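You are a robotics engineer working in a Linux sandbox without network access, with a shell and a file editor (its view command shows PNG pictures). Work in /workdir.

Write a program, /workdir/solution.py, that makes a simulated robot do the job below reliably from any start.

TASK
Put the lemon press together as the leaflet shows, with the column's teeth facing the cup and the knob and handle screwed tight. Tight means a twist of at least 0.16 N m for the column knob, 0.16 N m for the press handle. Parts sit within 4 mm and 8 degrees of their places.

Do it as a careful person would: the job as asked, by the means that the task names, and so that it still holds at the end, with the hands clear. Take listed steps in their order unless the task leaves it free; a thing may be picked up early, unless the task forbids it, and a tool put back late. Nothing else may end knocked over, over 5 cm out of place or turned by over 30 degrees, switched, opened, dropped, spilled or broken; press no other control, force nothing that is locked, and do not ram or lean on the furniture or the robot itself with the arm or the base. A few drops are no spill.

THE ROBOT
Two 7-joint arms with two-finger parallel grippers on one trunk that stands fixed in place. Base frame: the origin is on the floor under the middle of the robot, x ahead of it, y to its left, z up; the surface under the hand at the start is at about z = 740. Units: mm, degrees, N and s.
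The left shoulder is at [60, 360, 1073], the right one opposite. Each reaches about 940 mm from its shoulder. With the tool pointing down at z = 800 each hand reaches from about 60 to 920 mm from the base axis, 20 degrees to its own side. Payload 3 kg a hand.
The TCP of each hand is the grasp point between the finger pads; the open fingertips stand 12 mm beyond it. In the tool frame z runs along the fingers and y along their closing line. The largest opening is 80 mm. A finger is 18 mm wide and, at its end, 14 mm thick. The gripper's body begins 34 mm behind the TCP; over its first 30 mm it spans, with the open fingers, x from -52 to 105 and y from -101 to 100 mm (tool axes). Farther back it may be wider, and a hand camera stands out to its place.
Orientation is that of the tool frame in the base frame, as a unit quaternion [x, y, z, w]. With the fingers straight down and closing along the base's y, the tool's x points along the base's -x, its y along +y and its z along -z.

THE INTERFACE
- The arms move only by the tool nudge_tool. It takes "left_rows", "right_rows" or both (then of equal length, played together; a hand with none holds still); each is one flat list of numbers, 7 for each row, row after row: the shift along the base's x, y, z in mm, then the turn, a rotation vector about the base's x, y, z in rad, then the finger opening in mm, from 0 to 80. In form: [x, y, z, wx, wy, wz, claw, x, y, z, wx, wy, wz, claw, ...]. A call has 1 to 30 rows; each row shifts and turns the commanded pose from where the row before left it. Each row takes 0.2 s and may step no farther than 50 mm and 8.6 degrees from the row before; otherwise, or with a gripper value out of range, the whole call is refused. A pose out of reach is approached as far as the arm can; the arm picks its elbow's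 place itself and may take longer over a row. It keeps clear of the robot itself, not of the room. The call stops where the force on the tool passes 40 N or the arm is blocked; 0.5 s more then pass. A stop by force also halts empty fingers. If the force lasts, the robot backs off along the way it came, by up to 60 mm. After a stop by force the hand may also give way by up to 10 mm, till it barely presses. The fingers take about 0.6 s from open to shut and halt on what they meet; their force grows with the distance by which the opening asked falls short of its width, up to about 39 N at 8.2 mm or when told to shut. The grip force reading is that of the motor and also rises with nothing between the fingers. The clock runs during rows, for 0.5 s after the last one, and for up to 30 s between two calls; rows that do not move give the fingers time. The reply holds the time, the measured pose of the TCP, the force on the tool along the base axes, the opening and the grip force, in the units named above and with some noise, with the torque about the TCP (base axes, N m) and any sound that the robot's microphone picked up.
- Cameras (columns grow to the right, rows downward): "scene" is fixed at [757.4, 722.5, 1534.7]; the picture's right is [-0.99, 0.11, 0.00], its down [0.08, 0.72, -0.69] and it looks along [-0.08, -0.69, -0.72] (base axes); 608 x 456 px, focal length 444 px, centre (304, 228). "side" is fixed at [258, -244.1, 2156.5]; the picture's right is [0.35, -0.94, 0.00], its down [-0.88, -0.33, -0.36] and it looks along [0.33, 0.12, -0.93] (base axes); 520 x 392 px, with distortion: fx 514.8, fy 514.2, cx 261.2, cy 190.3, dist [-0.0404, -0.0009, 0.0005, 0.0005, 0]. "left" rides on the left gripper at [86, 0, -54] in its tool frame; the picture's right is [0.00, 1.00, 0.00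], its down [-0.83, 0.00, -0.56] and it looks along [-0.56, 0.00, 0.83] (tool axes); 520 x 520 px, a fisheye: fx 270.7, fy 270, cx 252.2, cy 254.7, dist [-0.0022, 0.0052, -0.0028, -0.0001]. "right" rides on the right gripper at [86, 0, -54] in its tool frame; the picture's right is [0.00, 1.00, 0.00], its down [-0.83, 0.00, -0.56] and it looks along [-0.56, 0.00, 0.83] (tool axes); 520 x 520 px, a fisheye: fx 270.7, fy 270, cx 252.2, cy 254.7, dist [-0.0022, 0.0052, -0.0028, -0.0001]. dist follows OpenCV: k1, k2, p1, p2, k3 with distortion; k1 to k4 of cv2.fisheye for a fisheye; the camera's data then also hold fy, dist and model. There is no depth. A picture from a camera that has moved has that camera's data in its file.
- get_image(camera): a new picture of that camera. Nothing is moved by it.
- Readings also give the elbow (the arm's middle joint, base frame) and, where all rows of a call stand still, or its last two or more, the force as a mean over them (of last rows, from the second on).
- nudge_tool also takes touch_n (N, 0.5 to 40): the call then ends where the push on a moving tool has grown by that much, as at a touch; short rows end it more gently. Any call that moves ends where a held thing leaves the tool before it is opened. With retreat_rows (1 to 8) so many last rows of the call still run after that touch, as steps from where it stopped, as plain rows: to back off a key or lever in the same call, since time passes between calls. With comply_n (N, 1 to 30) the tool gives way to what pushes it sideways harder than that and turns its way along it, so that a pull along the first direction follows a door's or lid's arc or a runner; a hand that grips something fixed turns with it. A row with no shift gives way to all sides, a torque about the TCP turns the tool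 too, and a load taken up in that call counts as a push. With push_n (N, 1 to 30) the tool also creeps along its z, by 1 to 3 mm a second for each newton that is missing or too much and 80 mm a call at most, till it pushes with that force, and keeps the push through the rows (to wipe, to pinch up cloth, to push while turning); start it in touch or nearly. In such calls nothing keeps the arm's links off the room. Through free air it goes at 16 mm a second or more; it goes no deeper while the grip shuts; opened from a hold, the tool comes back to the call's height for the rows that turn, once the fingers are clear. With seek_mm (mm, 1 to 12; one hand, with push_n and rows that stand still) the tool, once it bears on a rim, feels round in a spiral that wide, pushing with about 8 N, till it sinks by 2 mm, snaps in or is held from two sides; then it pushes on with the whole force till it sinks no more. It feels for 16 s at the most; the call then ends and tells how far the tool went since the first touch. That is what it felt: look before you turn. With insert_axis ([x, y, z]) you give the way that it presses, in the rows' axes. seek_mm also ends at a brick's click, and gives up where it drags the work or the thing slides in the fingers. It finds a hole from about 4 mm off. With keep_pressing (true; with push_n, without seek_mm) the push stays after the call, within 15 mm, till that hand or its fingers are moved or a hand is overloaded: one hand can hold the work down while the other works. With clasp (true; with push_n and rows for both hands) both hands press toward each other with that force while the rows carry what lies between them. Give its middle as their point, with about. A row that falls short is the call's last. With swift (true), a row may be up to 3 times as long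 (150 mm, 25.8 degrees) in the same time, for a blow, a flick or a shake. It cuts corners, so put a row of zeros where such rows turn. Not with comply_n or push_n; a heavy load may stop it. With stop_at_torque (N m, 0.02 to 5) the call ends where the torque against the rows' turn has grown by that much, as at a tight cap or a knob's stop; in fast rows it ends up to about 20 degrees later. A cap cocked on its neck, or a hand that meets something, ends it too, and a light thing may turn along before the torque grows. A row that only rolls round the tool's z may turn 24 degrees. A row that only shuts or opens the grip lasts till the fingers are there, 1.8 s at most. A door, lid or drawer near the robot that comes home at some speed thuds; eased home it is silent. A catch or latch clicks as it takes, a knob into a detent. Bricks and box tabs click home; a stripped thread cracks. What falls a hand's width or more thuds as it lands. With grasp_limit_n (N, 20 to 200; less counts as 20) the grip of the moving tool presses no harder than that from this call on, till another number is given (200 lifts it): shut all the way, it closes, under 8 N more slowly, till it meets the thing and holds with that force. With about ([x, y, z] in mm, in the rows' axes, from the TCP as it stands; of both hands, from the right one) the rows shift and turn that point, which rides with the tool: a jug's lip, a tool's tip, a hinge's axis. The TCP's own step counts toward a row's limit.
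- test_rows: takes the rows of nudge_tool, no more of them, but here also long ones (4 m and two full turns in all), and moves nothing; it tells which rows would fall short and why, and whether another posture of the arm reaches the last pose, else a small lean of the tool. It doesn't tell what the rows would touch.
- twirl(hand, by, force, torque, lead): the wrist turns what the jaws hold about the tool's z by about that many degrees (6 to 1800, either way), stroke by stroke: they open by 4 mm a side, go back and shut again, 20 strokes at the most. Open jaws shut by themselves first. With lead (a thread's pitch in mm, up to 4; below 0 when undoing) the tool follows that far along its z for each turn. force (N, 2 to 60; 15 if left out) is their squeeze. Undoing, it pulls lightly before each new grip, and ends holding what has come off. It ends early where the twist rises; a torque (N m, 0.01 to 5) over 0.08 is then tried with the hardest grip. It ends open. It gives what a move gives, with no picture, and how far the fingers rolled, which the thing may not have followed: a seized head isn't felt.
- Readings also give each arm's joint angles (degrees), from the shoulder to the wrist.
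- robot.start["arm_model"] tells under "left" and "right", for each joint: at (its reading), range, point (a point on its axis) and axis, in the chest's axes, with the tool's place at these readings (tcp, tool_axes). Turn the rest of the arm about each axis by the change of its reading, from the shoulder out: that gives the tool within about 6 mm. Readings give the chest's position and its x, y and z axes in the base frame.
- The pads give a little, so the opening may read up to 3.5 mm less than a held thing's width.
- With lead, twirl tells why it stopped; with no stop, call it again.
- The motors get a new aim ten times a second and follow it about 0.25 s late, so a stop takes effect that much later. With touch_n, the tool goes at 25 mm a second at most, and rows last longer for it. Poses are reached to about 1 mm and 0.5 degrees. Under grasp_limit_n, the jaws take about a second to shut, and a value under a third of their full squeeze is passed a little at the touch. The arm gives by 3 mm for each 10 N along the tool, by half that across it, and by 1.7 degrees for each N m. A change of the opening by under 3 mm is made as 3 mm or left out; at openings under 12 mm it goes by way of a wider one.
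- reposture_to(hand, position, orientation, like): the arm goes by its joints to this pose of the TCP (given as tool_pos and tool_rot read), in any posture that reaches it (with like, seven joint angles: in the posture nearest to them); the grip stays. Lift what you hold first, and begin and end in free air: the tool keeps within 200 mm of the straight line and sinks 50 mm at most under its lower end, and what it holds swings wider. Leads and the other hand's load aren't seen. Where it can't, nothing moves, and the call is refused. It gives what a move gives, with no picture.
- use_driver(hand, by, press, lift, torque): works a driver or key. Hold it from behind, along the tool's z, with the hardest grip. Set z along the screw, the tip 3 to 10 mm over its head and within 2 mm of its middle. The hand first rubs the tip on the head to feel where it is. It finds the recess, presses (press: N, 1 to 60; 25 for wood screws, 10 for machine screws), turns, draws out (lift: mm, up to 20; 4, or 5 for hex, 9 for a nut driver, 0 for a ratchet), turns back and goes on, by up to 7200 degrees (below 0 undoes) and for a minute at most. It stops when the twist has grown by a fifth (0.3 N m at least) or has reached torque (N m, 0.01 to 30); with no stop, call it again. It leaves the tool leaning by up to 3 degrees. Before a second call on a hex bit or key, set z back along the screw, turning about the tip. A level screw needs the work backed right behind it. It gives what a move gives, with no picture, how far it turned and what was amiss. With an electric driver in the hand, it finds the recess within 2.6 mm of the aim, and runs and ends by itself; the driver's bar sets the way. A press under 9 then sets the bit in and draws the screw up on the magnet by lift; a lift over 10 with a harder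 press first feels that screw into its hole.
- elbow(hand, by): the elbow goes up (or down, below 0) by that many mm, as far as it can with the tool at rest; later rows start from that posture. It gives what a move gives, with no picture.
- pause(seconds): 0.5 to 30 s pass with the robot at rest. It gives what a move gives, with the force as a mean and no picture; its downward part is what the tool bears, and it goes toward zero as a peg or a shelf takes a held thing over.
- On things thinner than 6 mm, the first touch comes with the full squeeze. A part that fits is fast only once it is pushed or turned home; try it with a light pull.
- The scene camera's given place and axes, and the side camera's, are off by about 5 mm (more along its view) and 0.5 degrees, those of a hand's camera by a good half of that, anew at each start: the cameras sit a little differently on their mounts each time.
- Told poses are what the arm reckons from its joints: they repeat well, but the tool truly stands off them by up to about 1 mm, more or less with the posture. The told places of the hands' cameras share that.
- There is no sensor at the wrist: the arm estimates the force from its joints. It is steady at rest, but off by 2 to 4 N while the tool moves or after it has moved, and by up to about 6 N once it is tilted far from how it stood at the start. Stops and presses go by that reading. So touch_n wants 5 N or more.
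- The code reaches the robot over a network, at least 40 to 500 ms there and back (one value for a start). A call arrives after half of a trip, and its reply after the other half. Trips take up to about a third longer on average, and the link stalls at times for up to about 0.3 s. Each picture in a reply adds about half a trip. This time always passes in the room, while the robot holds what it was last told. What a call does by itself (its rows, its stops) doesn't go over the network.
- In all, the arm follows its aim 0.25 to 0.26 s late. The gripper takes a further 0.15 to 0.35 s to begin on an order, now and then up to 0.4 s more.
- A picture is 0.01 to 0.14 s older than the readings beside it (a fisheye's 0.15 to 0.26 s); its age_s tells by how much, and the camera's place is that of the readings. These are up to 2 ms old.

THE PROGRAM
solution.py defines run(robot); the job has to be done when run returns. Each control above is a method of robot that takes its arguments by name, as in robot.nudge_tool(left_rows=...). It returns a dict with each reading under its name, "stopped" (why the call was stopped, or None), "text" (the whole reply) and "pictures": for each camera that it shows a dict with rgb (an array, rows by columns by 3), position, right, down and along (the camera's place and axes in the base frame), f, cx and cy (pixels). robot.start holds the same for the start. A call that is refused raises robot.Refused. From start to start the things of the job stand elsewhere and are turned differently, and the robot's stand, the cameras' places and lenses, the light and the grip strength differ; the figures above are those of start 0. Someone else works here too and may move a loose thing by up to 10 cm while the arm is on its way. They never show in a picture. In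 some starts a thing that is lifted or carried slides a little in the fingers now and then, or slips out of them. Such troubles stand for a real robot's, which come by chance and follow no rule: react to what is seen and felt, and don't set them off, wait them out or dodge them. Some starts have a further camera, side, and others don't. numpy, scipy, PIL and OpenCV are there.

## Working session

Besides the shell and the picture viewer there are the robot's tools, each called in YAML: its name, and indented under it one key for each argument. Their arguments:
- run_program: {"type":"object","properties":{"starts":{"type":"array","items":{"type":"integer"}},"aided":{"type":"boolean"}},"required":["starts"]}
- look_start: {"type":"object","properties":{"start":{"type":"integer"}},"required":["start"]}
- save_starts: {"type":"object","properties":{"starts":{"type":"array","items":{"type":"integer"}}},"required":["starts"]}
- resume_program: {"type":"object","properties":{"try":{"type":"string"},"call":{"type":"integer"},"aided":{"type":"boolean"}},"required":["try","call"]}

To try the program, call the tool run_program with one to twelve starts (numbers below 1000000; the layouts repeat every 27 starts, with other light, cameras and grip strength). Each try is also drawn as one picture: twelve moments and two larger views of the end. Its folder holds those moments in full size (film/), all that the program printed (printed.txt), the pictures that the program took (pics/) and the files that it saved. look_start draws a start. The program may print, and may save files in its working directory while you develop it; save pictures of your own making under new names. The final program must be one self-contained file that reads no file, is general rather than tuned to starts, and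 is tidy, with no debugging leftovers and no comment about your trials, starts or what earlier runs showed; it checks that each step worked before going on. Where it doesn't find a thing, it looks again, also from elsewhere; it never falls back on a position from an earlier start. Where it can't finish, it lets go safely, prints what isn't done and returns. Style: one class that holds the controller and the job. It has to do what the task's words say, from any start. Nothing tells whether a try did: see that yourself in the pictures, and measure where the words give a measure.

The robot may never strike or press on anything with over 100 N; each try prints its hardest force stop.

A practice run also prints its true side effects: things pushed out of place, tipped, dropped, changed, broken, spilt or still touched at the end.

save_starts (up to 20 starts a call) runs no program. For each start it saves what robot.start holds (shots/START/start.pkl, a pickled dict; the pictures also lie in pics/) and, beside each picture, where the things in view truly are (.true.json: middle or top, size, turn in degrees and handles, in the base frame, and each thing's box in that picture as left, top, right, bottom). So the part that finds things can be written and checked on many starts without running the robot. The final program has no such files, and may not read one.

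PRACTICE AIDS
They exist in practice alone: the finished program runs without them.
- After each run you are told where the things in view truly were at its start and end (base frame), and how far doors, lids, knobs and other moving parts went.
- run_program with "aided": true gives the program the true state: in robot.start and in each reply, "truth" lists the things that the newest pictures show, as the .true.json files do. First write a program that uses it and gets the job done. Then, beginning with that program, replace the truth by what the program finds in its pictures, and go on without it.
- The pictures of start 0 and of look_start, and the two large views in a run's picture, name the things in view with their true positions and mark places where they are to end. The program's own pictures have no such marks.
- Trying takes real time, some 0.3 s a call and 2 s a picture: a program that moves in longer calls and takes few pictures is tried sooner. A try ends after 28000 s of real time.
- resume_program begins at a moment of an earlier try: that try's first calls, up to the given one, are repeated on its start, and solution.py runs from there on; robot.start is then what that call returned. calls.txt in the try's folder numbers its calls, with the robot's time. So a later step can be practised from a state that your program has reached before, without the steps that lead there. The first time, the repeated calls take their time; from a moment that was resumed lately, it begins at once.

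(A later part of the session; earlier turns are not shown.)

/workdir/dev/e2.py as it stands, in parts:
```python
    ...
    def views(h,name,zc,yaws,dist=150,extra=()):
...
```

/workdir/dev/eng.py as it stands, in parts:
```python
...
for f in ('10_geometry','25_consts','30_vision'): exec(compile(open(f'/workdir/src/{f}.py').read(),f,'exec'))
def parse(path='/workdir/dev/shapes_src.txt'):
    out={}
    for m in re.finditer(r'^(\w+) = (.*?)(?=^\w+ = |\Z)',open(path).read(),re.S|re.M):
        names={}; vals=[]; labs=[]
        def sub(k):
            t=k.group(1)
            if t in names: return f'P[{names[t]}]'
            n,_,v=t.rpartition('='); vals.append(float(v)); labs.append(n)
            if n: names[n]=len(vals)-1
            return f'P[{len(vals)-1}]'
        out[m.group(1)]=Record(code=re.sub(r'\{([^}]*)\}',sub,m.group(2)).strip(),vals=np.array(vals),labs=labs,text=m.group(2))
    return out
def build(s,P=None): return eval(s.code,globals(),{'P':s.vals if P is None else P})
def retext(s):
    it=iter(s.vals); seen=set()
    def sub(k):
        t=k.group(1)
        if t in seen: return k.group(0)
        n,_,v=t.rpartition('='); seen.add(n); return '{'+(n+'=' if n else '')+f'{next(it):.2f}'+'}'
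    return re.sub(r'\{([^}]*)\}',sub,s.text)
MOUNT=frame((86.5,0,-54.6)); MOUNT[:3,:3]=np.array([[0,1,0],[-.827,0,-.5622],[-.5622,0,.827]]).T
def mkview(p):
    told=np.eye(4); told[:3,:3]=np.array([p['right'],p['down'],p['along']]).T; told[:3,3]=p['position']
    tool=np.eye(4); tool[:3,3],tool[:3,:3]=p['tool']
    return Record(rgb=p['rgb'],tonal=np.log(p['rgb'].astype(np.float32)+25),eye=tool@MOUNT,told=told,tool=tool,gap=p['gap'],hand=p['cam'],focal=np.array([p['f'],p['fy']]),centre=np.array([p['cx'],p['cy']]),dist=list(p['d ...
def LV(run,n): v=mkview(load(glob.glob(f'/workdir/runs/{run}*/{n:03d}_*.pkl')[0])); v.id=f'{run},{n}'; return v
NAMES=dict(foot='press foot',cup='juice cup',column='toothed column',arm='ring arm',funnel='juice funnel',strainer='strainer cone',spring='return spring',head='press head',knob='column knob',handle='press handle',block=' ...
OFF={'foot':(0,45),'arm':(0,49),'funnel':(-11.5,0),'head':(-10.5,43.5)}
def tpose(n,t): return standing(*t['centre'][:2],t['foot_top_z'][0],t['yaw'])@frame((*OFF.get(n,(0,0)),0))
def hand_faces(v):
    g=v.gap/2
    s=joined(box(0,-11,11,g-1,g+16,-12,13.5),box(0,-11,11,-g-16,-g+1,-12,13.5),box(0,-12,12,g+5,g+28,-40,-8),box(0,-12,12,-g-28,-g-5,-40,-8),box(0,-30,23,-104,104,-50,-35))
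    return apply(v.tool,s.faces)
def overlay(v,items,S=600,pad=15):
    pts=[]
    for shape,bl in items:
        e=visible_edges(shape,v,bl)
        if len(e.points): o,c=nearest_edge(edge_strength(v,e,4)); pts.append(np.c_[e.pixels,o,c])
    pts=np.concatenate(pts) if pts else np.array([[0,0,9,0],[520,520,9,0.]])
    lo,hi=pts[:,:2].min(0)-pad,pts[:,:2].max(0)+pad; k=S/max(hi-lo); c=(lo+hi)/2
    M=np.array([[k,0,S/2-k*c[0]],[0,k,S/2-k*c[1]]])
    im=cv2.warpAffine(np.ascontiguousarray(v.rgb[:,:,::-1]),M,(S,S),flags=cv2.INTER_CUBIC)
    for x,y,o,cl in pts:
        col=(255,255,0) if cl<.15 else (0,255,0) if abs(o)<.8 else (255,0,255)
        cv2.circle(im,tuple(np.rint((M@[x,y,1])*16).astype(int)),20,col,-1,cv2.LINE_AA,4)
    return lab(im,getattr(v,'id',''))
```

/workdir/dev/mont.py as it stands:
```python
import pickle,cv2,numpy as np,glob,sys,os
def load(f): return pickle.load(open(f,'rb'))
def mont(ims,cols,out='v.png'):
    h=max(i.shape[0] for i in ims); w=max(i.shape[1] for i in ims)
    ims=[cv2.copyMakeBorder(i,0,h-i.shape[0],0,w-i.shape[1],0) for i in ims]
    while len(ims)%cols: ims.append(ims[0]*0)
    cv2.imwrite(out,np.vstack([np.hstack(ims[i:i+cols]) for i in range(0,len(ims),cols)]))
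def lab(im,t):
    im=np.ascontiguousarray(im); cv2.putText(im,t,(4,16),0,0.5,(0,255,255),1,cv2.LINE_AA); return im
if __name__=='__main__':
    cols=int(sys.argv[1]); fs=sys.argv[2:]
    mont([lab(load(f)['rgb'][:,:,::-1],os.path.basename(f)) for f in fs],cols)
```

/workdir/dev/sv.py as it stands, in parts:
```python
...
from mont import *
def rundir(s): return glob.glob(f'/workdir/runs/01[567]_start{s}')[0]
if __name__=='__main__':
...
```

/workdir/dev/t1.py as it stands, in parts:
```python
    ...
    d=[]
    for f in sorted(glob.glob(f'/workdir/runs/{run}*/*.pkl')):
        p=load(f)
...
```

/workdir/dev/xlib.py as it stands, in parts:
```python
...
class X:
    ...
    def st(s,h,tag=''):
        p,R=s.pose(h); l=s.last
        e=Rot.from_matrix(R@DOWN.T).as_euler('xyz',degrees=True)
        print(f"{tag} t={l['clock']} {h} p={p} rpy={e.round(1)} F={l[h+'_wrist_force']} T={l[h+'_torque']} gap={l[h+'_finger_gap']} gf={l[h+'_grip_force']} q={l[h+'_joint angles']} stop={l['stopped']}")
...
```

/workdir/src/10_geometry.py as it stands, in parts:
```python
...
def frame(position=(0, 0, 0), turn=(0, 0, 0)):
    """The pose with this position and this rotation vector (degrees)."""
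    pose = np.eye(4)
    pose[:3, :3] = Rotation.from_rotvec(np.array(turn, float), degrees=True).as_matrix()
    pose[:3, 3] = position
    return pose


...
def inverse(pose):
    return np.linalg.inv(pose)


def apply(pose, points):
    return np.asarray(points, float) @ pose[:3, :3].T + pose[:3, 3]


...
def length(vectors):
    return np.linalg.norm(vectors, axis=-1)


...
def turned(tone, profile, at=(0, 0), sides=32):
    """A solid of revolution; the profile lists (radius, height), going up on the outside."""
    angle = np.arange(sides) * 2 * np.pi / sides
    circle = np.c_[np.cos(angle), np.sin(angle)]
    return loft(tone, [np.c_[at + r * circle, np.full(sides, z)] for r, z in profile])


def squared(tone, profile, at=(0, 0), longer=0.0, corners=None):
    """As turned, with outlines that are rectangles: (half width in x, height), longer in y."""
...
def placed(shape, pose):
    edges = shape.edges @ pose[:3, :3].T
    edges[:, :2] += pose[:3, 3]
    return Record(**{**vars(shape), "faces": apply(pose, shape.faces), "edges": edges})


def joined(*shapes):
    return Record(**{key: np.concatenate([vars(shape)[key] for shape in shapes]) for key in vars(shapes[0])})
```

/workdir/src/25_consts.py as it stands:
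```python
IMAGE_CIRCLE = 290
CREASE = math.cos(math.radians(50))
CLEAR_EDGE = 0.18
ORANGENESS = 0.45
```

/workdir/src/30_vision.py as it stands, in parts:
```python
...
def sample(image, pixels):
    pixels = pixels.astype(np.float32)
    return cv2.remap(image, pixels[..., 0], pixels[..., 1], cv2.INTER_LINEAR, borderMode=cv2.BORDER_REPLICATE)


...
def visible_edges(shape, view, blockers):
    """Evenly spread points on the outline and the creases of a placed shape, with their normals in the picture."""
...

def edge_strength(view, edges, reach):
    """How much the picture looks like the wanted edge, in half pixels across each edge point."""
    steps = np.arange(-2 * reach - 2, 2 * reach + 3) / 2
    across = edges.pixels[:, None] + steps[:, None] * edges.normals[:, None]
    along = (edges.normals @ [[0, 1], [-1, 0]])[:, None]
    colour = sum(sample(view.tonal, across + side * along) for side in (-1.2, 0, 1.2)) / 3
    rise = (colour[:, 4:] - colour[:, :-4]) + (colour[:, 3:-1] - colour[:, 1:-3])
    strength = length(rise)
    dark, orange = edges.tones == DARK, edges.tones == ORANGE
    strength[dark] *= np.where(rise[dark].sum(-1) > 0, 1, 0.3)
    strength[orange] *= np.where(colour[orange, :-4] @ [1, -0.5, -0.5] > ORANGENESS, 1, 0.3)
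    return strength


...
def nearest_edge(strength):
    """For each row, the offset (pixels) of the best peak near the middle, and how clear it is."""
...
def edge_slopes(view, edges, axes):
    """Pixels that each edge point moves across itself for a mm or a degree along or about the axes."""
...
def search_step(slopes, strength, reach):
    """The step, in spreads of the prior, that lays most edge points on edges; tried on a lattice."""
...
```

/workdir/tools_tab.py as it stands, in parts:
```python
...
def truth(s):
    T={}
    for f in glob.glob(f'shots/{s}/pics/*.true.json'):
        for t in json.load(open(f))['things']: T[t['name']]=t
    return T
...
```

View /workdir/v.png

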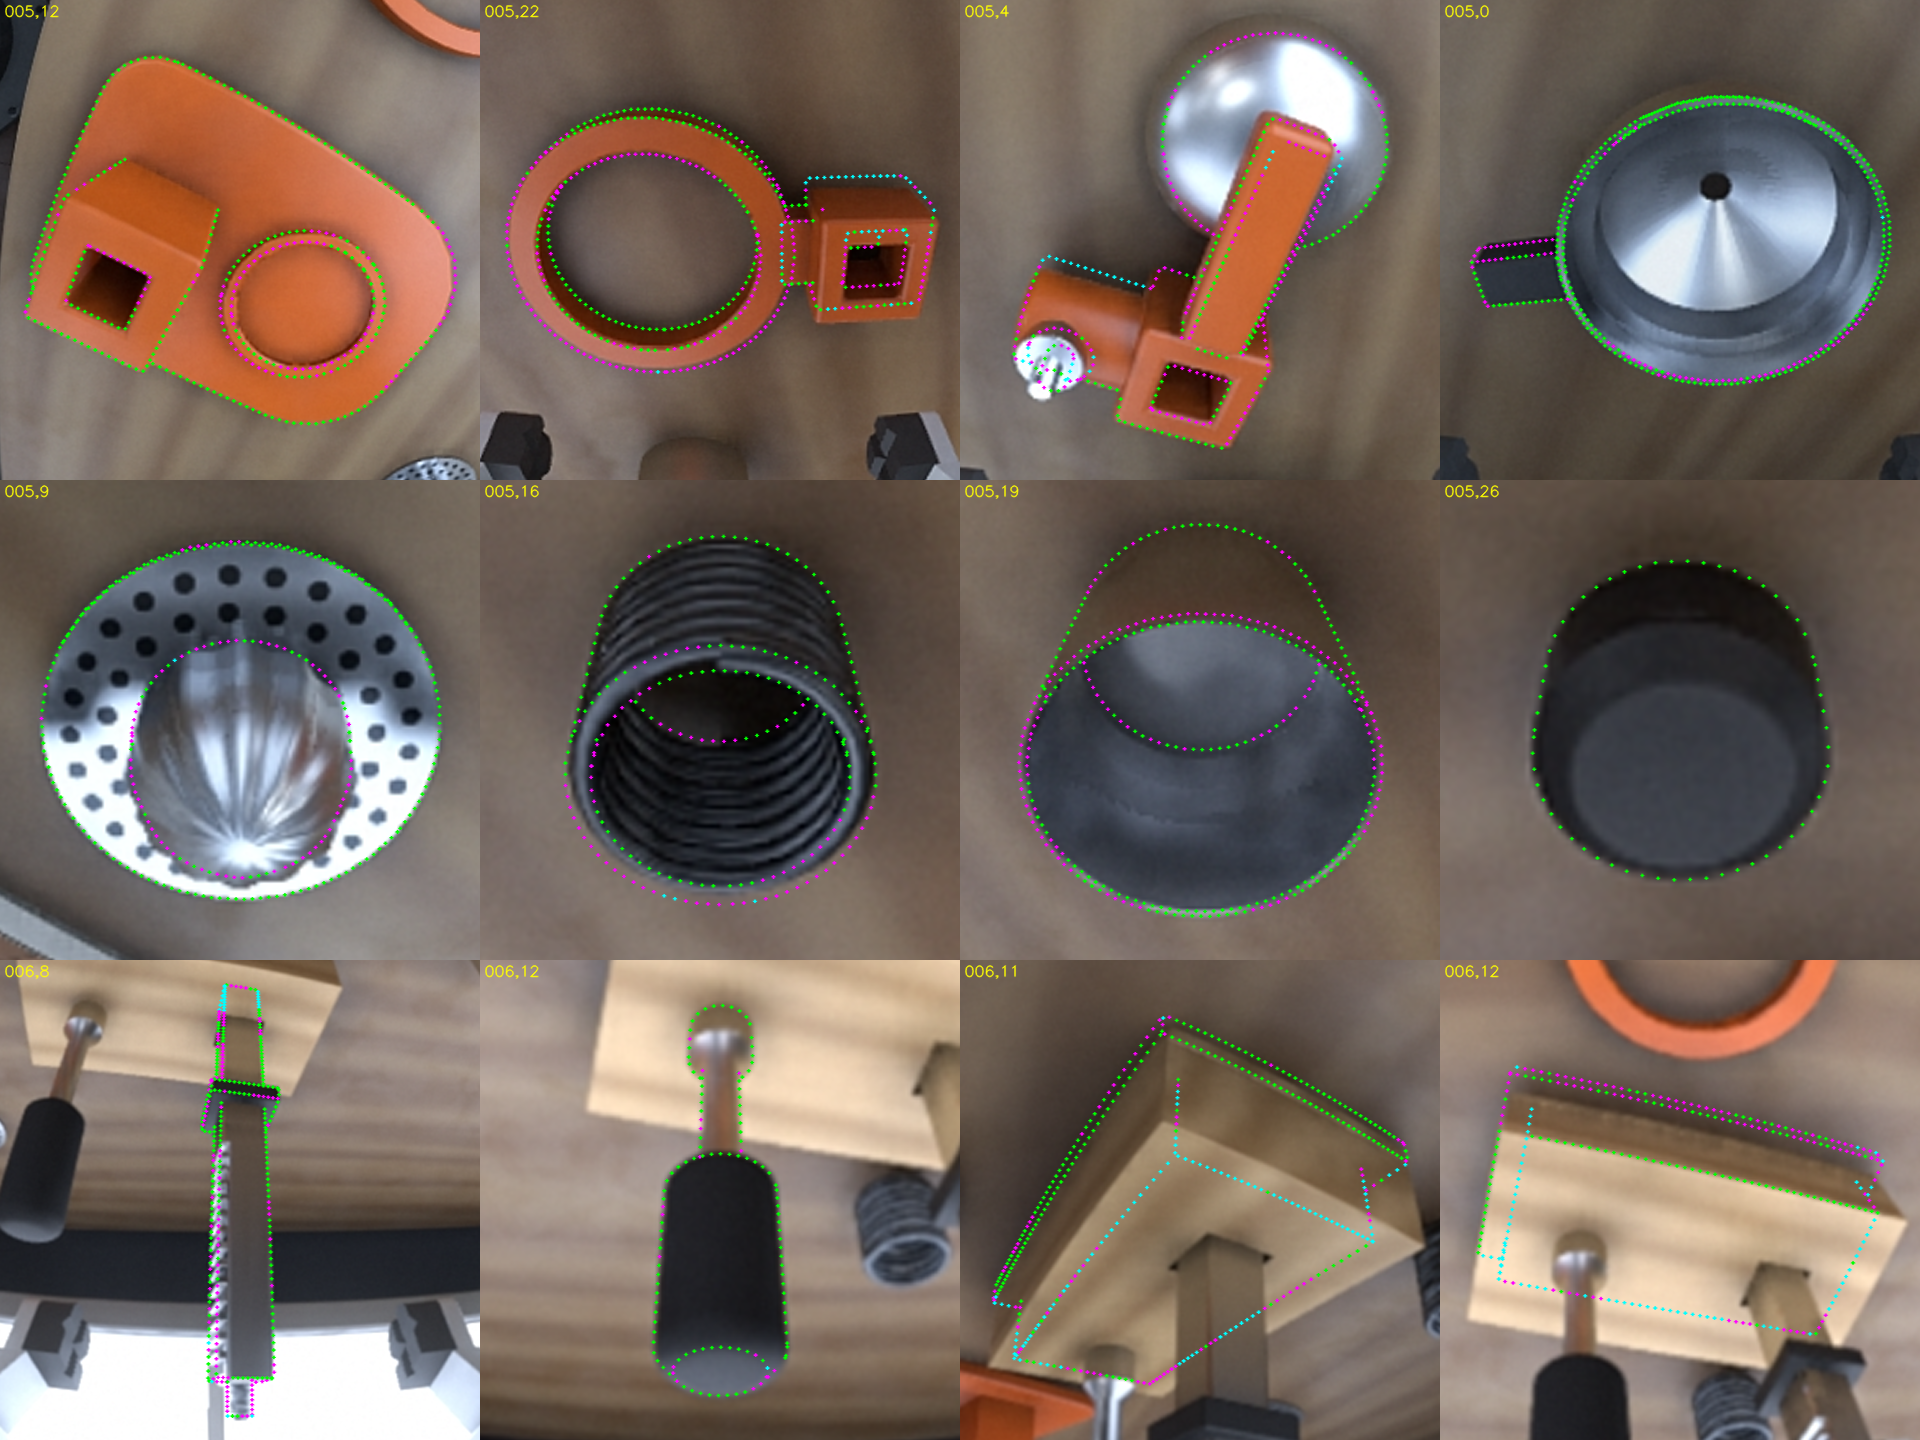

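```bash
cd /workdir/dev && python3 - <<'EOF'
import re
t=open('shapes_src.txt').read()
t=t[:t.index('block = ')]+'block = box(WOOD, -{l=75}, {l}, -{w=40}, {w}, 0, {t=36})\n'
open('shapes_src.txt','w').write(t)
EOF
cat > ba.py <<'EOF'
from eng import *
import scipy.sparse as sp, scipy.sparse.linalg as sla, time
def rundir(s): return glob.glob(f'/workdir/runs/01[567]_start{s}')[0]
class BA:
    """bodies: dict key->Record(name,T0,sig,x); views with .cam key; obs (view, bodykey, [occluder keys])"""
    def __init__(s,S,free=(),told=False):
        s.S=S; s.free=free; s.told=told; s.bodies={}; s.obs=[]; s.views=[]
        s.cams=pickle.load(open('cams.pkl','rb')) if os.path.exists('cams.pkl') else {}
        s.P0={n:S[n].vals.copy() for n in S}; s.vsig=np.array([.35,.35,.35,.06,.06,.06]); s.fixcam=False
    def view(s,v,start):
        v.cam=(start,v.hand); v.x=np.zeros(6); s.cams.setdefault(v.cam,np.zeros(6)); s.views.append(v); s.seteye(v); return v
    def seteye(s,v):
        v.eye=(v.told if s.told else v.tool@MOUNT)@frame(*s.cams[v.cam].reshape(2,3))@frame(*v.x.reshape(2,3))
        v.tool2=v.eye@inverse(MOUNT@frame(*s.cams[v.cam].reshape(2,3)))
    def body(s,key,name,T,sig): 
        if key not in s.bodies: s.bodies[key]=Record(name=name,T0=T,sig=np.array(sig,float),x=np.zeros(6))
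    def T(s,k): b=s.bodies[k]; return b.T0@frame(*b.x.reshape(2,3))
    def meshes(s):
        s.M={n:build(s.S[n]) for n in s.S}; s.D={}
        for n in s.free:
            P=s.S[n].vals; D=[]
            for i in range(len(P)):
                m=build(s.S[n],P+np.eye(len(P))[i]*1e-4)
                D.append((m.edges[:,:2]-s.M[n].edges[:,:2])/1e-4 if m.edges.shape==s.M[n].edges.shape else s.M[n].edges[:,:2]*0)
            s.D[n]=np.array(D)
    def blockers(s,v,occ): return [hand_faces(v)]+[apply(s.T(k),s.M[s.bodies[k].name].faces) for k in occ]
    def step(s,scale=1.0,reach=4,wide=2.5):
        s.meshes(); idx={}; pri=[]; cur=[]
        def add(k,sig,x): idx[k]=np.arange(len(pri),len(pri)+len(sig)); pri.extend(sig); cur.extend(x)
        for k in {v.cam for v in s.views}: add(('c',k),[1e-3]*6 if s.fixcam else [3,3,4,.4,.4,.4],s.cams[k]*(not s.fixcam))
        for i,v in enumerate(s.views): add(('v',id(v)),s.vsig,v.x)
        for k,b in s.bodies.items(): add(('b',k),b.sig,b.x)
        for n in s.free: add(('s',n),[1.5]*len(s.P0[n]),(s.S[n].vals-s.P0[n]))
        N=len(pri); H=np.diag(1/np.array(pri)**2); g=-np.array(cur)/np.array(pri)**2; st={}
        for v,k,occ in s.obs:
            b=s.bodies[k]; T=s.T(k); e=visible_edges(placed(s.M[b.name],T),v,s.blockers(v,occ))
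            if len(e.points)<8: continue
            o,c=nearest_edge(edge_strength(v,e,reach))
            Jb=edge_slopes(v,e,T); Jc=-edge_slopes(v,e,v.eye); J=[Jb,Jc,Jc]; I=[idx['b',k],idx['c',v.cam],idx['v',id(v)]]
            if b.name in s.free:
                D=s.D[b.name][:,e.index]; d=D[:,:,0]+(D[:,:,1]-D[:,:,0])*e.share[:,None]
                J.append(np.einsum('pnk,nk->np',d,Jb[:,:3])); I.append(idx['s',b.name])
            J=np.hstack(J); I=np.concatenate(I); w=c/(1+(o/scale)**2)**2
            H[np.ix_(I,I)]+=(J.T*w)@J; g[I]+=(J.T*w)@o
            st.setdefault(b.name,[]).append(np.mean(np.sqrt(c)*np.exp(-o**2/1.5)))
        d=np.linalg.solve(H,g)*1.3
        for (t,k),I in idx.items():
            if t=='c': s.cams[k]=s.cams[k]+d[I]
            if t=='b': s.bodies[k].x+=d[I]
            if t=='s': s.S[k].vals=s.S[k].vals+d[I]
        for v in s.views: v.x+=d[idx['v',id(v)]]; s.seteye(v)
        print(' '.join(f'{n}:{np.mean(x):.2f}' for n,x in st.items()),'verr',np.std([v.x for v in s.views],0).round(2))
    def initcam(s):
        s.meshes()
        for cam in {v.cam for v in s.views}:
            if s.cams[cam].any(): continue
            for span in (16,8):
                J=[];St=[]; sig=np.array([2,2,3,.3,.3,.3])
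                for v,k,occ in s.obs:
                    if v.cam!=cam: continue
                    e=visible_edges(placed(s.M[s.bodies[k].name],s.T(k)),v,[hand_faces(v)])
                    if len(e.points)>8: J.append(-edge_slopes(v,e,v.eye)*sig); St.append(edge_strength(v,e,span))
                s.cams[cam]=s.cams[cam]+sig*search_step(np.vstack(J),np.vstack(St),span)
                for v in s.views: s.seteye(v)
    def show(s,v,k,S=480):
        occ=[o for w,kk,o in s.obs if w is v and kk==k][0]
        return overlay(v,[(placed(s.M[s.bodies[k].name],s.T(k)),s.blockers(v,occ))],S)
    def savecams(s): pickle.dump(s.cams,open('cams.pkl','wb'))
    def saveshapes(s): open('shapes_src.txt','w').write(''.join(f'{n} = {retext(s.S[n])}' for n in s.S))
    def add_truth(s,v,start,names,tag=None,maxd=520,loose=1):
        """parts as the picture's own truth list has them"""
        keys={}
        for n in s.S:
            t=v.truth.get(NAMES.get(n))
            if not t or t['tilt']>3: continue
            k=(start,n,tuple(t['centre']),t['yaw']); keys[n]=k
            ontable=t['foot_top_z'][0]==740; xy=1.5 if n in('arm','head','funnel') else .5
            zs=.02 if ontable else .4; ts=.02 if ontable else .6
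            s.body(k,n,tpose(n,t),[xy*loose,xy*loose,zs,ts,ts,.4*loose])
        for n in names:
            if n in keys and length(s.T(keys[n])[:3,3]-v.eye[:3,3])<maxd:
                c=s.T(keys[n])[:2,3]
                s.obs.append((v,keys[n],[k for m,k in keys.items() if m!=n and length(s.T(k)[:2,3]-c)<130]))
def closeups(B,names):
    for k in range(28): B.add_truth(B.view(LV('005',k),0),0,names,maxd=330)
    for k in range(5,14): B.add_truth(B.view(LV('006',k),4),4,names,maxd=330)
    for run in ('008','010','011'):
        for f in sorted(glob.glob(f'/workdir/runs/{run}*/*.pkl')):
            if re.search('pre_|rel_|side_(spring|head|done)',f) and not (run=='010' and int(f.split('/')[-1][:3])>9): B.add_truth(B.view(LV(run,int(f.split('/')[-1][:3])),3),3,names,maxd=330)
def survey(B,starts,names):
    for s in starts:
        for k in range(8):
            v=mkview(load(glob.glob(rundir(s)+f'/{k:03d}*.pkl')[0])); v.id=f's{s},{k}'; B.add_truth(B.view(v,s),s,names)
EOF
cat > t2.py <<'EOF'
from ba import *
S=parse()
for told in (False,True):
    B=BA(parse(),('foot','knob','handle','block','strainer'),told); names=['foot','knob','handle','block','strainer']
    closeups(B,names); survey(B,[0,3,4],names); B.initcam()
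    for sc in (2,1.5,1,1,.8,.8): B.step(sc)
    for k,x in B.cams.items(): print(k,x.round(2))
B.savecams()
for n in names: print(n,retext(B.S[n]))
EOF
time python3 t2.py
```

```text
strainer:0.59 foot:0.47 knob:0.58 handle:0.58 block:0.66 verr [0.22 0.24 0.27 0.04 0.03 0.04]
strainer:0.68 foot:0.62 knob:0.89 handle:0.77 block:0.86 verr [0.22 0.26 0.29 0.03 0.03 0.04]
strainer:0.73 foot:0.66 knob:0.91 handle:0.78 block:0.86 verr [0.21 0.26 0.26 0.03 0.03 0.03]
strainer:0.76 foot:0.68 knob:0.91 handle:0.78 block:0.86 verr [0.22 0.28 0.27 0.04 0.03 0.03]
strainer:0.77 foot:0.71 knob:0.89 handle:0.78 block:0.86 verr [0.21 0.27 0.25 0.04 0.03 0.03]
strainer:0.77 foot:0.72 knob:0.88 handle:0.78 block:0.86 verr [0.21 0.28 0.25 0.04 0.03 0.03]
(0, 'right') [ 0.03 -0.55  6.87 -0.1   0.14  0.2 ]
(0, 'left') [-0.64 -0.27 -5.31  0.03  0.29 -0.09]
(4, 'left') [-0.32 -3.19 -1.17 -0.1   0.03  0.18]
(3, 'left') [ 1.29 -1.63 -5.26 -0.15  0.41  0.09]
(3, 'right') [-0.08  0.15  3.01  0.21 -0.08 -0.15]
(4, 'right') [-2.66  1.77 -3.2  -0.18 -0.07  0.27]
strainer:0.58 foot:0.46 knob:0.62 handle:0.58 block:0.65 verr [0.2  0.23 0.29 0.04 0.03 0.04]
strainer:0.67 foot:0.60 knob:0.87 handle:0.75 block:0.83 verr [0.18 0.26 0.31 0.04 0.03 0.04]
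strainer:0.70 foot:0.64 knob:0.89 handle:0.75 block:0.84 verr [0.18 0.26 0.29 0.03 0.03 0.03]
strainer:0.73 foot:0.64 knob:0.89 handle:0.77 block:0.85 verr [0.19 0.28 0.28 0.03 0.03 0.03]
strainer:0.75 foot:0.65 knob:0.89 handle:0.78 block:0.85 verr [0.21 0.27 0.26 0.03 0.03 0.03]
strainer:0.76 foot:0.68 knob:0.89 handle:0.78 block:0.84 verr [0.22 0.28 0.26 0.03 0.03 0.03]
(0, 'right') [ 0.12 -0.72  6.71 -0.12  0.23  0.14]
(0, 'left') [-0.31 -0.19 -5.3   0.1   0.33 -0.24]
(4, 'left') [-0.55 -3.06 -1.29 -0.09  0.02  0.14]
(3, 'left') [ 1.4  -1.51 -4.87 -0.17  0.43  0.03]
(3, 'right') [ 0.1   0.05  3.17  0.19 -0.04 -0.22]
(4, 'right') [-2.86  2.45 -2.92 -0.2  -0.06  0.24]
foot joined(
    squared(ORANGE, [(0, 0), ({a=59.36}, 0), ({a}, {8.66}), ({55.32}, 12), (0, 12)], (0, {-45.04}), {24.96}, ({c=19.29}, {c}, {d=42.15}, {d})),
    squared(ORANGE, [({e=19.54}, 12), ({e}, {69.66}), ({19.03}, {t=70.47}), ({9.60}, {t}), ({h=9.05}, {69.45}), ({h}, 12)], corners=1.2),
    turned(ORANGE, [({r=32.78}, 12), ({r}, {z=14.01}), ({s=28.41}, {z}), ({s}, 12)], (0, {-70.02})))

knob turned(DARK, [(0, 0), ({r=14.95}, 0), ({r}, {14.75}), ({10.87}, {t=18.82}), (0, {t})])

handle joined(
    turned(STEEL, [(0, 0), ({r=9.41}, 0), ({r}, {13.04}), ({s=4.80}, {19.82}), ({s}, 65), (0, 65)], sides=24),
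    turned(DARK, [(0, {b=61.68}), ({8.87}, {b}), ({g=12.55}, {66.08}), ({g}, {109.93}), ({9.30}, {t=113.90}), (0, {t})]))

block box(WOOD, -{l=74.91}, {l}, -{w=40.04}, {w}, 0, {t=35.08})

strainer turned(STEEL, [(0, 0), ({r=37.37}, 0), ({r}, {t=0.60}), ({19.55}, {t}), ({19.68}, 12), ({14.72}, 21), ({8.14}, 29), (0, {35.84})])

real	0m19.415s
user	0m33.903s
sys	0m0.575s
```

```bash
cd /workdir/dev && python3 - <<'EOF'
t=open('../src/30_vision.py').read()
t=t.replace("""    colour = sum(sample(view.tonal, across + side * along) for side in (-1.2, 0, 1.2)) / 3
    rise = (colour[:, 4:] - colour[:, :-4]) + (colour[:, 3:-1] - colour[:, 1:-3])
    strength = length(rise)
""","""    colour = sum(sample(view.rgb, across + side * along) for side in (-1.2, 0, 1.2)) / 3
    rise = (colour[:, 4:] - colour[:, :-4]) + (colour[:, 3:-1] - colour[:, 1:-3])
    strength = length(rise) / (colour.mean((1, 2))[:, None] + 25)
""").replace("colour[orange, :-4] @ [1, -0.5, -0.5] > ORANGENESS","orangeness(colour[orange, :-4]) > ORANGENESS")
t=t.replace("def edge_strength(","""def orangeness(colour):
    return (colour[..., 0] - colour[..., 1]) / (colour[..., 0] + 20)


def edge_strength(""")
open('../src/30_vision.py','w').write(t)
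t=open('eng.py').read()
t=t.replace("rgb=p['rgb'],tonal=np.log(p['rgb'].astype(np.float32)+25)","rgb=p['rgb'].astype(np.float32)").replace("np.ascontiguousarray(v.rgb[:,:,::-1])","np.ascontiguousarray(v.rgb[:,:,::-1]).astype(np.uint8)")
open('eng.py','w').write(t)
EOF
sed -i 's/ORANGENESS = 0.45/ORANGENESS = 0.25/' ../src/25_consts.py
cat > shapes_src.txt <<'EOF'
foot = joined(
    squared(ORANGE, [(0, 0), ({a=59.6}, 0), ({a}, {10}), ({57.5}, 12), (0, 12)], (0, -45), 25, ({c=19.5}, {c}, {d=42}, {d})),
    squared(ORANGE, [({e=19.6}, 12), ({e}, 71), ({19}, 72), (10.6, 72), ({h=9.3}, {71}), ({h}, 12)], corners=1.2),
    turned(ORANGE, [({r=33}, 12), ({r}, {z=15}), ({s=28.5}, {z}), ({s}, 12)], (0, -70)))
cup = turned(STEEL, [(0, 0), ({b=26}, 0), ({t=27.5}, 52), ({t}-0.4, 52), ({b}-0.4, 2), (0, 2)])
column = joined(
    squared(STEEL, [(0, 0), ({a=9}, 0), ({a}, {t=190}), (0, {t})]),
    squared(DARK, [(0, {b=77}), ({c=14}, {b}), ({c}, {u=83}), (0, {u})]),
    turned(STEEL, [(0, 189), ({r=4}, 189), ({r}, 202), (0, 202)], sides=16))
arm = joined(
    squared(ORANGE, [({e=17.5}, 0), ({e}, 25), ({e}-1, 26), (10.6, 26), ({h=9.4}, {25}), ({h}, 0)], corners=1.2),
    turned(ORANGE, [({r=46}, {b=5}), ({r}, {z=17}), ({s=35.5}, {z}), ({s}, {b})], (0, {-70})),
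    box(ORANGE, -{w=11}, {w}, -28, -16, {b}, {z}))
funnel = joined(
    turned(STEEL, [(0, 0), (5, 0), (6, 8), ({30}, {22}), ({37}, {38}), ({t=40.5}, 48), ({t}-0.4, 48), ({36}, {38}), ({29}, {23}), (4, 9), (0, 9)]),
    box(DARK, {40}, {64}, -{w=7}, {w}, {38}, {46}))
strainer = turned(STEEL, [(0, 0), ({r=37}, 0), ({r}, {t=1.5}), ({20}, {t}), ({19.5}, 12), ({15.5}, 21), ({9}, 29), (0, 36)])
spring = turned(DARK, [({r=18}, {b=0.5}), ({r}, {t=35}), ({s=15}, {t}), ({s}, {b})])
head = joined(
    squared(ORANGE, [({e=18}, 0), ({e}, {t=40}-1), ({e}-1, {t}), (10.6, {t}), ({h=9.4}, {t}-1), ({h}, 0)], corners=1.2),
    squared(ORANGE, [(0, {b=27}), ({w=9}, {b}), ({w}, {u=40}-1.5), ({w}-1.5, {u}), (0, {u})], (0, {-50}), {24}, 2),
    turned(STEEL, [(0, 0), ({35}, 0), ({34}, 9), ({29}, 18), ({19}, 25), (0, {28})], (0, -70)),
    placed(turned(ORANGE, [(0, 17), ({r=15}, 17), ({r}, {l=52}), (0, {l})], sides=24), frame((0, 0, {17}), (0, 90, 0))),
    turned(STEEL, [(0, 28), ({f=10}, 28), ({f}, {g=35}), ({s=4}, {g}), ({s}, 47), (0, 47)], ({40}, 0), 16))
knob = turned(DARK, [(0, 0), ({r=15}, 0), ({r}, {16}), ({11}, 20), (0, 20)])
handle = joined(
    turned(STEEL, [(0, 0), ({r=9.4}, 0), ({r}, {14}), ({s=5}, {20}), ({s}, 65), (0, 65)], sides=24),
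    turned(DARK, [(0, {b=63}), ({9}, {b}), ({g=13}, {67}), ({g}, {111}), ({9.3}, 115), (0, 115)]))
block = box(WOOD, -{l=75}, {l}, -{w=40}, {w}, 0, 36)
EOF
cat > t2.py <<'EOF'
from ba import *
S=parse(); names=list(S)
B=BA(S,names)
closeups(B,names); survey(B,[0,3,4],names)
for sc in (2,2,2,1.5,1.5,1,1,1,.8,.8): B.step(sc,6 if sc>1.5 else 4)
for k,x in B.cams.items(): print(k,x.round(2))
B.savecams(); B.saveshapes(); B.meshes()
ims=[]
for n,i in [('foot','005,12'),('arm','005,22'),('head','005,4'),('funnel','005,0'),('strainer','005,9'),('spring','005,16'),('cup','005,19'),('head','011,16'),('column','006,8'),('funnel','011,37'),('arm','011,37'),('column','008,16')]:
    v,k,_=[o for o in B.obs if o[0].id==i and o[1][1]==n][0]; ims.append(B.show(v,k))
mont(ims,4,'/workdir/v.png')
EOF
time python3 t2.py; cat shapes_src.txt
```

```text
funnel:0.56 head:0.35 strainer:0.68 foot:0.56 knob:0.65 handle:0.60 block:0.58 arm:0.36 spring:0.52 cup:0.57 column:0.47 verr [0.23 0.31 0.38 0.06 0.06 0.06]
funnel:0.66 head:0.42 strainer:0.74 foot:0.70 knob:0.88 handle:0.77 block:0.82 arm:0.42 spring:0.63 cup:0.73 column:0.55 verr [0.28 0.36 0.4  0.06 0.07 0.06]
funnel:0.70 head:0.49 strainer:0.74 foot:0.71 knob:0.90 handle:0.79 block:0.85 arm:0.49 spring:0.65 cup:0.77 column:0.58 verr [0.29 0.39 0.44 0.07 0.07 0.06]
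funnel:0.71 head:0.56 strainer:0.73 foot:0.70 knob:0.91 handle:0.75 block:0.86 arm:0.59 spring:0.66 cup:0.77 column:0.59 verr [0.26 0.38 0.4  0.06 0.06 0.06]
funnel:0.73 head:0.61 strainer:0.73 foot:0.71 knob:0.93 handle:0.76 block:0.86 arm:0.73 spring:0.68 cup:0.76 column:0.59 verr [0.27 0.38 0.4  0.06 0.06 0.05]
funnel:0.73 head:0.65 strainer:0.73 foot:0.71 knob:0.93 handle:0.79 block:0.86 arm:0.81 spring:0.69 cup:0.76 column:0.59 verr [0.25 0.37 0.36 0.05 0.04 0.05]
funnel:0.73 head:0.67 strainer:0.72 foot:0.70 knob:0.94 handle:0.80 block:0.86 arm:0.82 spring:0.69 cup:0.76 column:0.59 verr [0.25 0.37 0.36 0.05 0.04 0.05]
funnel:0.73 head:0.69 strainer:0.71 foot:0.70 knob:0.94 handle:0.76 block:0.86 arm:0.82 spring:0.70 cup:0.75 column:0.59 verr [0.25 0.37 0.36 0.04 0.04 0.05]
funnel:0.74 head:0.70 strainer:0.71 foot:0.70 knob:0.94 handle:0.76 block:0.86 arm:0.82 spring:0.71 cup:0.75 column:0.59 verr [0.24 0.36 0.34 0.04 0.03 0.04]
funnel:0.73 head:0.71 strainer:0.71 foot:0.69 knob:0.94 handle:0.76 block:0.86 arm:0.82 spring:0.72 cup:0.75 column:0.59 verr [0.23 0.35 0.33 0.04 0.03 0.04]
(0, 'right') [ 0.32 -0.05  5.83 -0.21  0.07  0.19]
(0, 'left') [-0.57  0.63 -6.37  0.1   0.29 -0.18]
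(4, 'left') [-0.28 -1.96 -1.99  0.01 -0.01  0.1 ]
(3, 'left') [ 1.52 -1.04 -6.15 -0.19  0.36  0.1 ]
(3, 'right') [-0.19 -0.08  2.16  0.06  0.03 -0.1 ]
(4, 'right') [-3.18  2.02 -3.95 -0.25  0.06  0.29]
foot = joined(
    squared(ORANGE, [(0, 0), ({a=59.17}, 0), ({a}, {10.21}), ({57.36}, 12), (0, 12)], (0, -45), 25, ({c=18.76}, {c}, {d=42.57}, {d})),
    squared(ORANGE, [({e=19.67}, 12), ({e}, 71), ({19.25}, 72), (10.6, 72), ({h=9.11}, {70.02}), ({h}, 12)], corners=1.2),
    turned(ORANGE, [({r=32.78}, 12), ({r}, {z=15.45}), ({s=28.29}, {z}), ({s}, 12)], (0, -70)))
cup = turned(STEEL, [(0, 0), ({b=26.82}, 0), ({t=27.62}, 52), ({t}-0.4, 52), ({b}-0.4, 2), (0, 2)])
column = joined(
    squared(STEEL, [(0, 0), ({a=8.59}, 0), ({a}, {t=189.96}), (0, {t})]),
    squared(DARK, [(0, {b=76.20}), ({c=13.67}, {b}), ({c}, {u=83.55}), (0, {u})]),
    turned(STEEL, [(0, 189), ({r=3.51}, 189), ({r}, 202), (0, 202)], sides=16))
arm = joined(
    squared(ORANGE, [({e=17.66}, 0), ({e}, 25), ({e}-1, 26), (10.6, 26), ({h=9.30}, {24.74}), ({h}, 0)], corners=1.2),
    turned(ORANGE, [({r=45.97}, {b=11.07}), ({r}, {z=11.19}), ({s=35.80}, {z}), ({s}, {b})], (0, {-69.97})),
    box(ORANGE, -{w=11.77}, {w}, -28, -16, {b}, {z}))
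funnel = joined(
    turned(STEEL, [(0, 0), (5, 0), (6, 8), ({27.55}, {23.65}), ({35.01}, {39.37}), ({t=40.82}, 48), ({t}-0.4, 48), ({35.53}, {38.24}), ({27.30}, {23.50}), (4, 9), (0, 9)]),
    box(DARK, {40.11}, {63.08}, -{w=6.76}, {w}, {37.16}, {46.78}))
strainer = turned(STEEL, [(0, 0), ({r=37.20}, 0), ({r}, {t=2.05}), ({19.41}, {t}), ({19.87}, 12), ({17.25}, 21), ({9.97}, 29), (0, 36)])
spring = turned(DARK, [({r=17.61}, {b=1.47}), ({r}, {t=33.67}), ({s=14.77}, {t}), ({s}, {b})])
head = joined(
    squared(ORANGE, [({e=18.59}, 0), ({e}, {t=33.36}-1), ({e}-1, {t}), (10.6, {t}), ({h=9.49}, {t}-1), ({h}, 0)], corners=1.2),
    squared(ORANGE, [(0, {b=23.38}), ({w=8.78}, {b}), ({w}, {u=35.47}-1.5), ({w}-1.5, {u}), (0, {u})], (0, {-49.66}), {22.96}, 2),
    turned(STEEL, [(0, 0), ({34.30}, 0), ({32.68}, 9), ({27.55}, 18), ({18.39}, 25), (0, {28.00})], (0, -70)),
    placed(turned(ORANGE, [(0, 17), ({r=15.02}, 17), ({r}, {l=52.10}), (0, {l})], sides=24), frame((0, 0, {16.49}), (0, 90, 0))),
    turned(STEEL, [(0, 28), ({f=9.99}, 28), ({f}, {g=35.08}), ({s=3.19}, {g}), ({s}, 47), (0, 47)], ({41.05}, 0), 16))
knob = turned(DARK, [(0, 0), ({r=14.89}, 0), ({r}, {15.79}), ({10.51}, 20), (0, 20)])
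handle = joined(
    turned(STEEL, [(0, 0), ({r=9.48}, 0), ({r}, {13.93}), ({s=4.86}, {20.63}), ({s}, 65), (0, 65)], sides=24),
    turned(DARK, [(0, {b=62.59}), ({9.08}, {b}), ({g=12.76}, {66.81}), ({g}, {111.23}), ({9.60}, 115), (0, 115)]))
block = box(WOOD, -{l=74.95}, {l}, -{w=39.92}, {w}, 0, 36)
real	0m31.523s
user	0m55.917s
sys	0m1.664s
```

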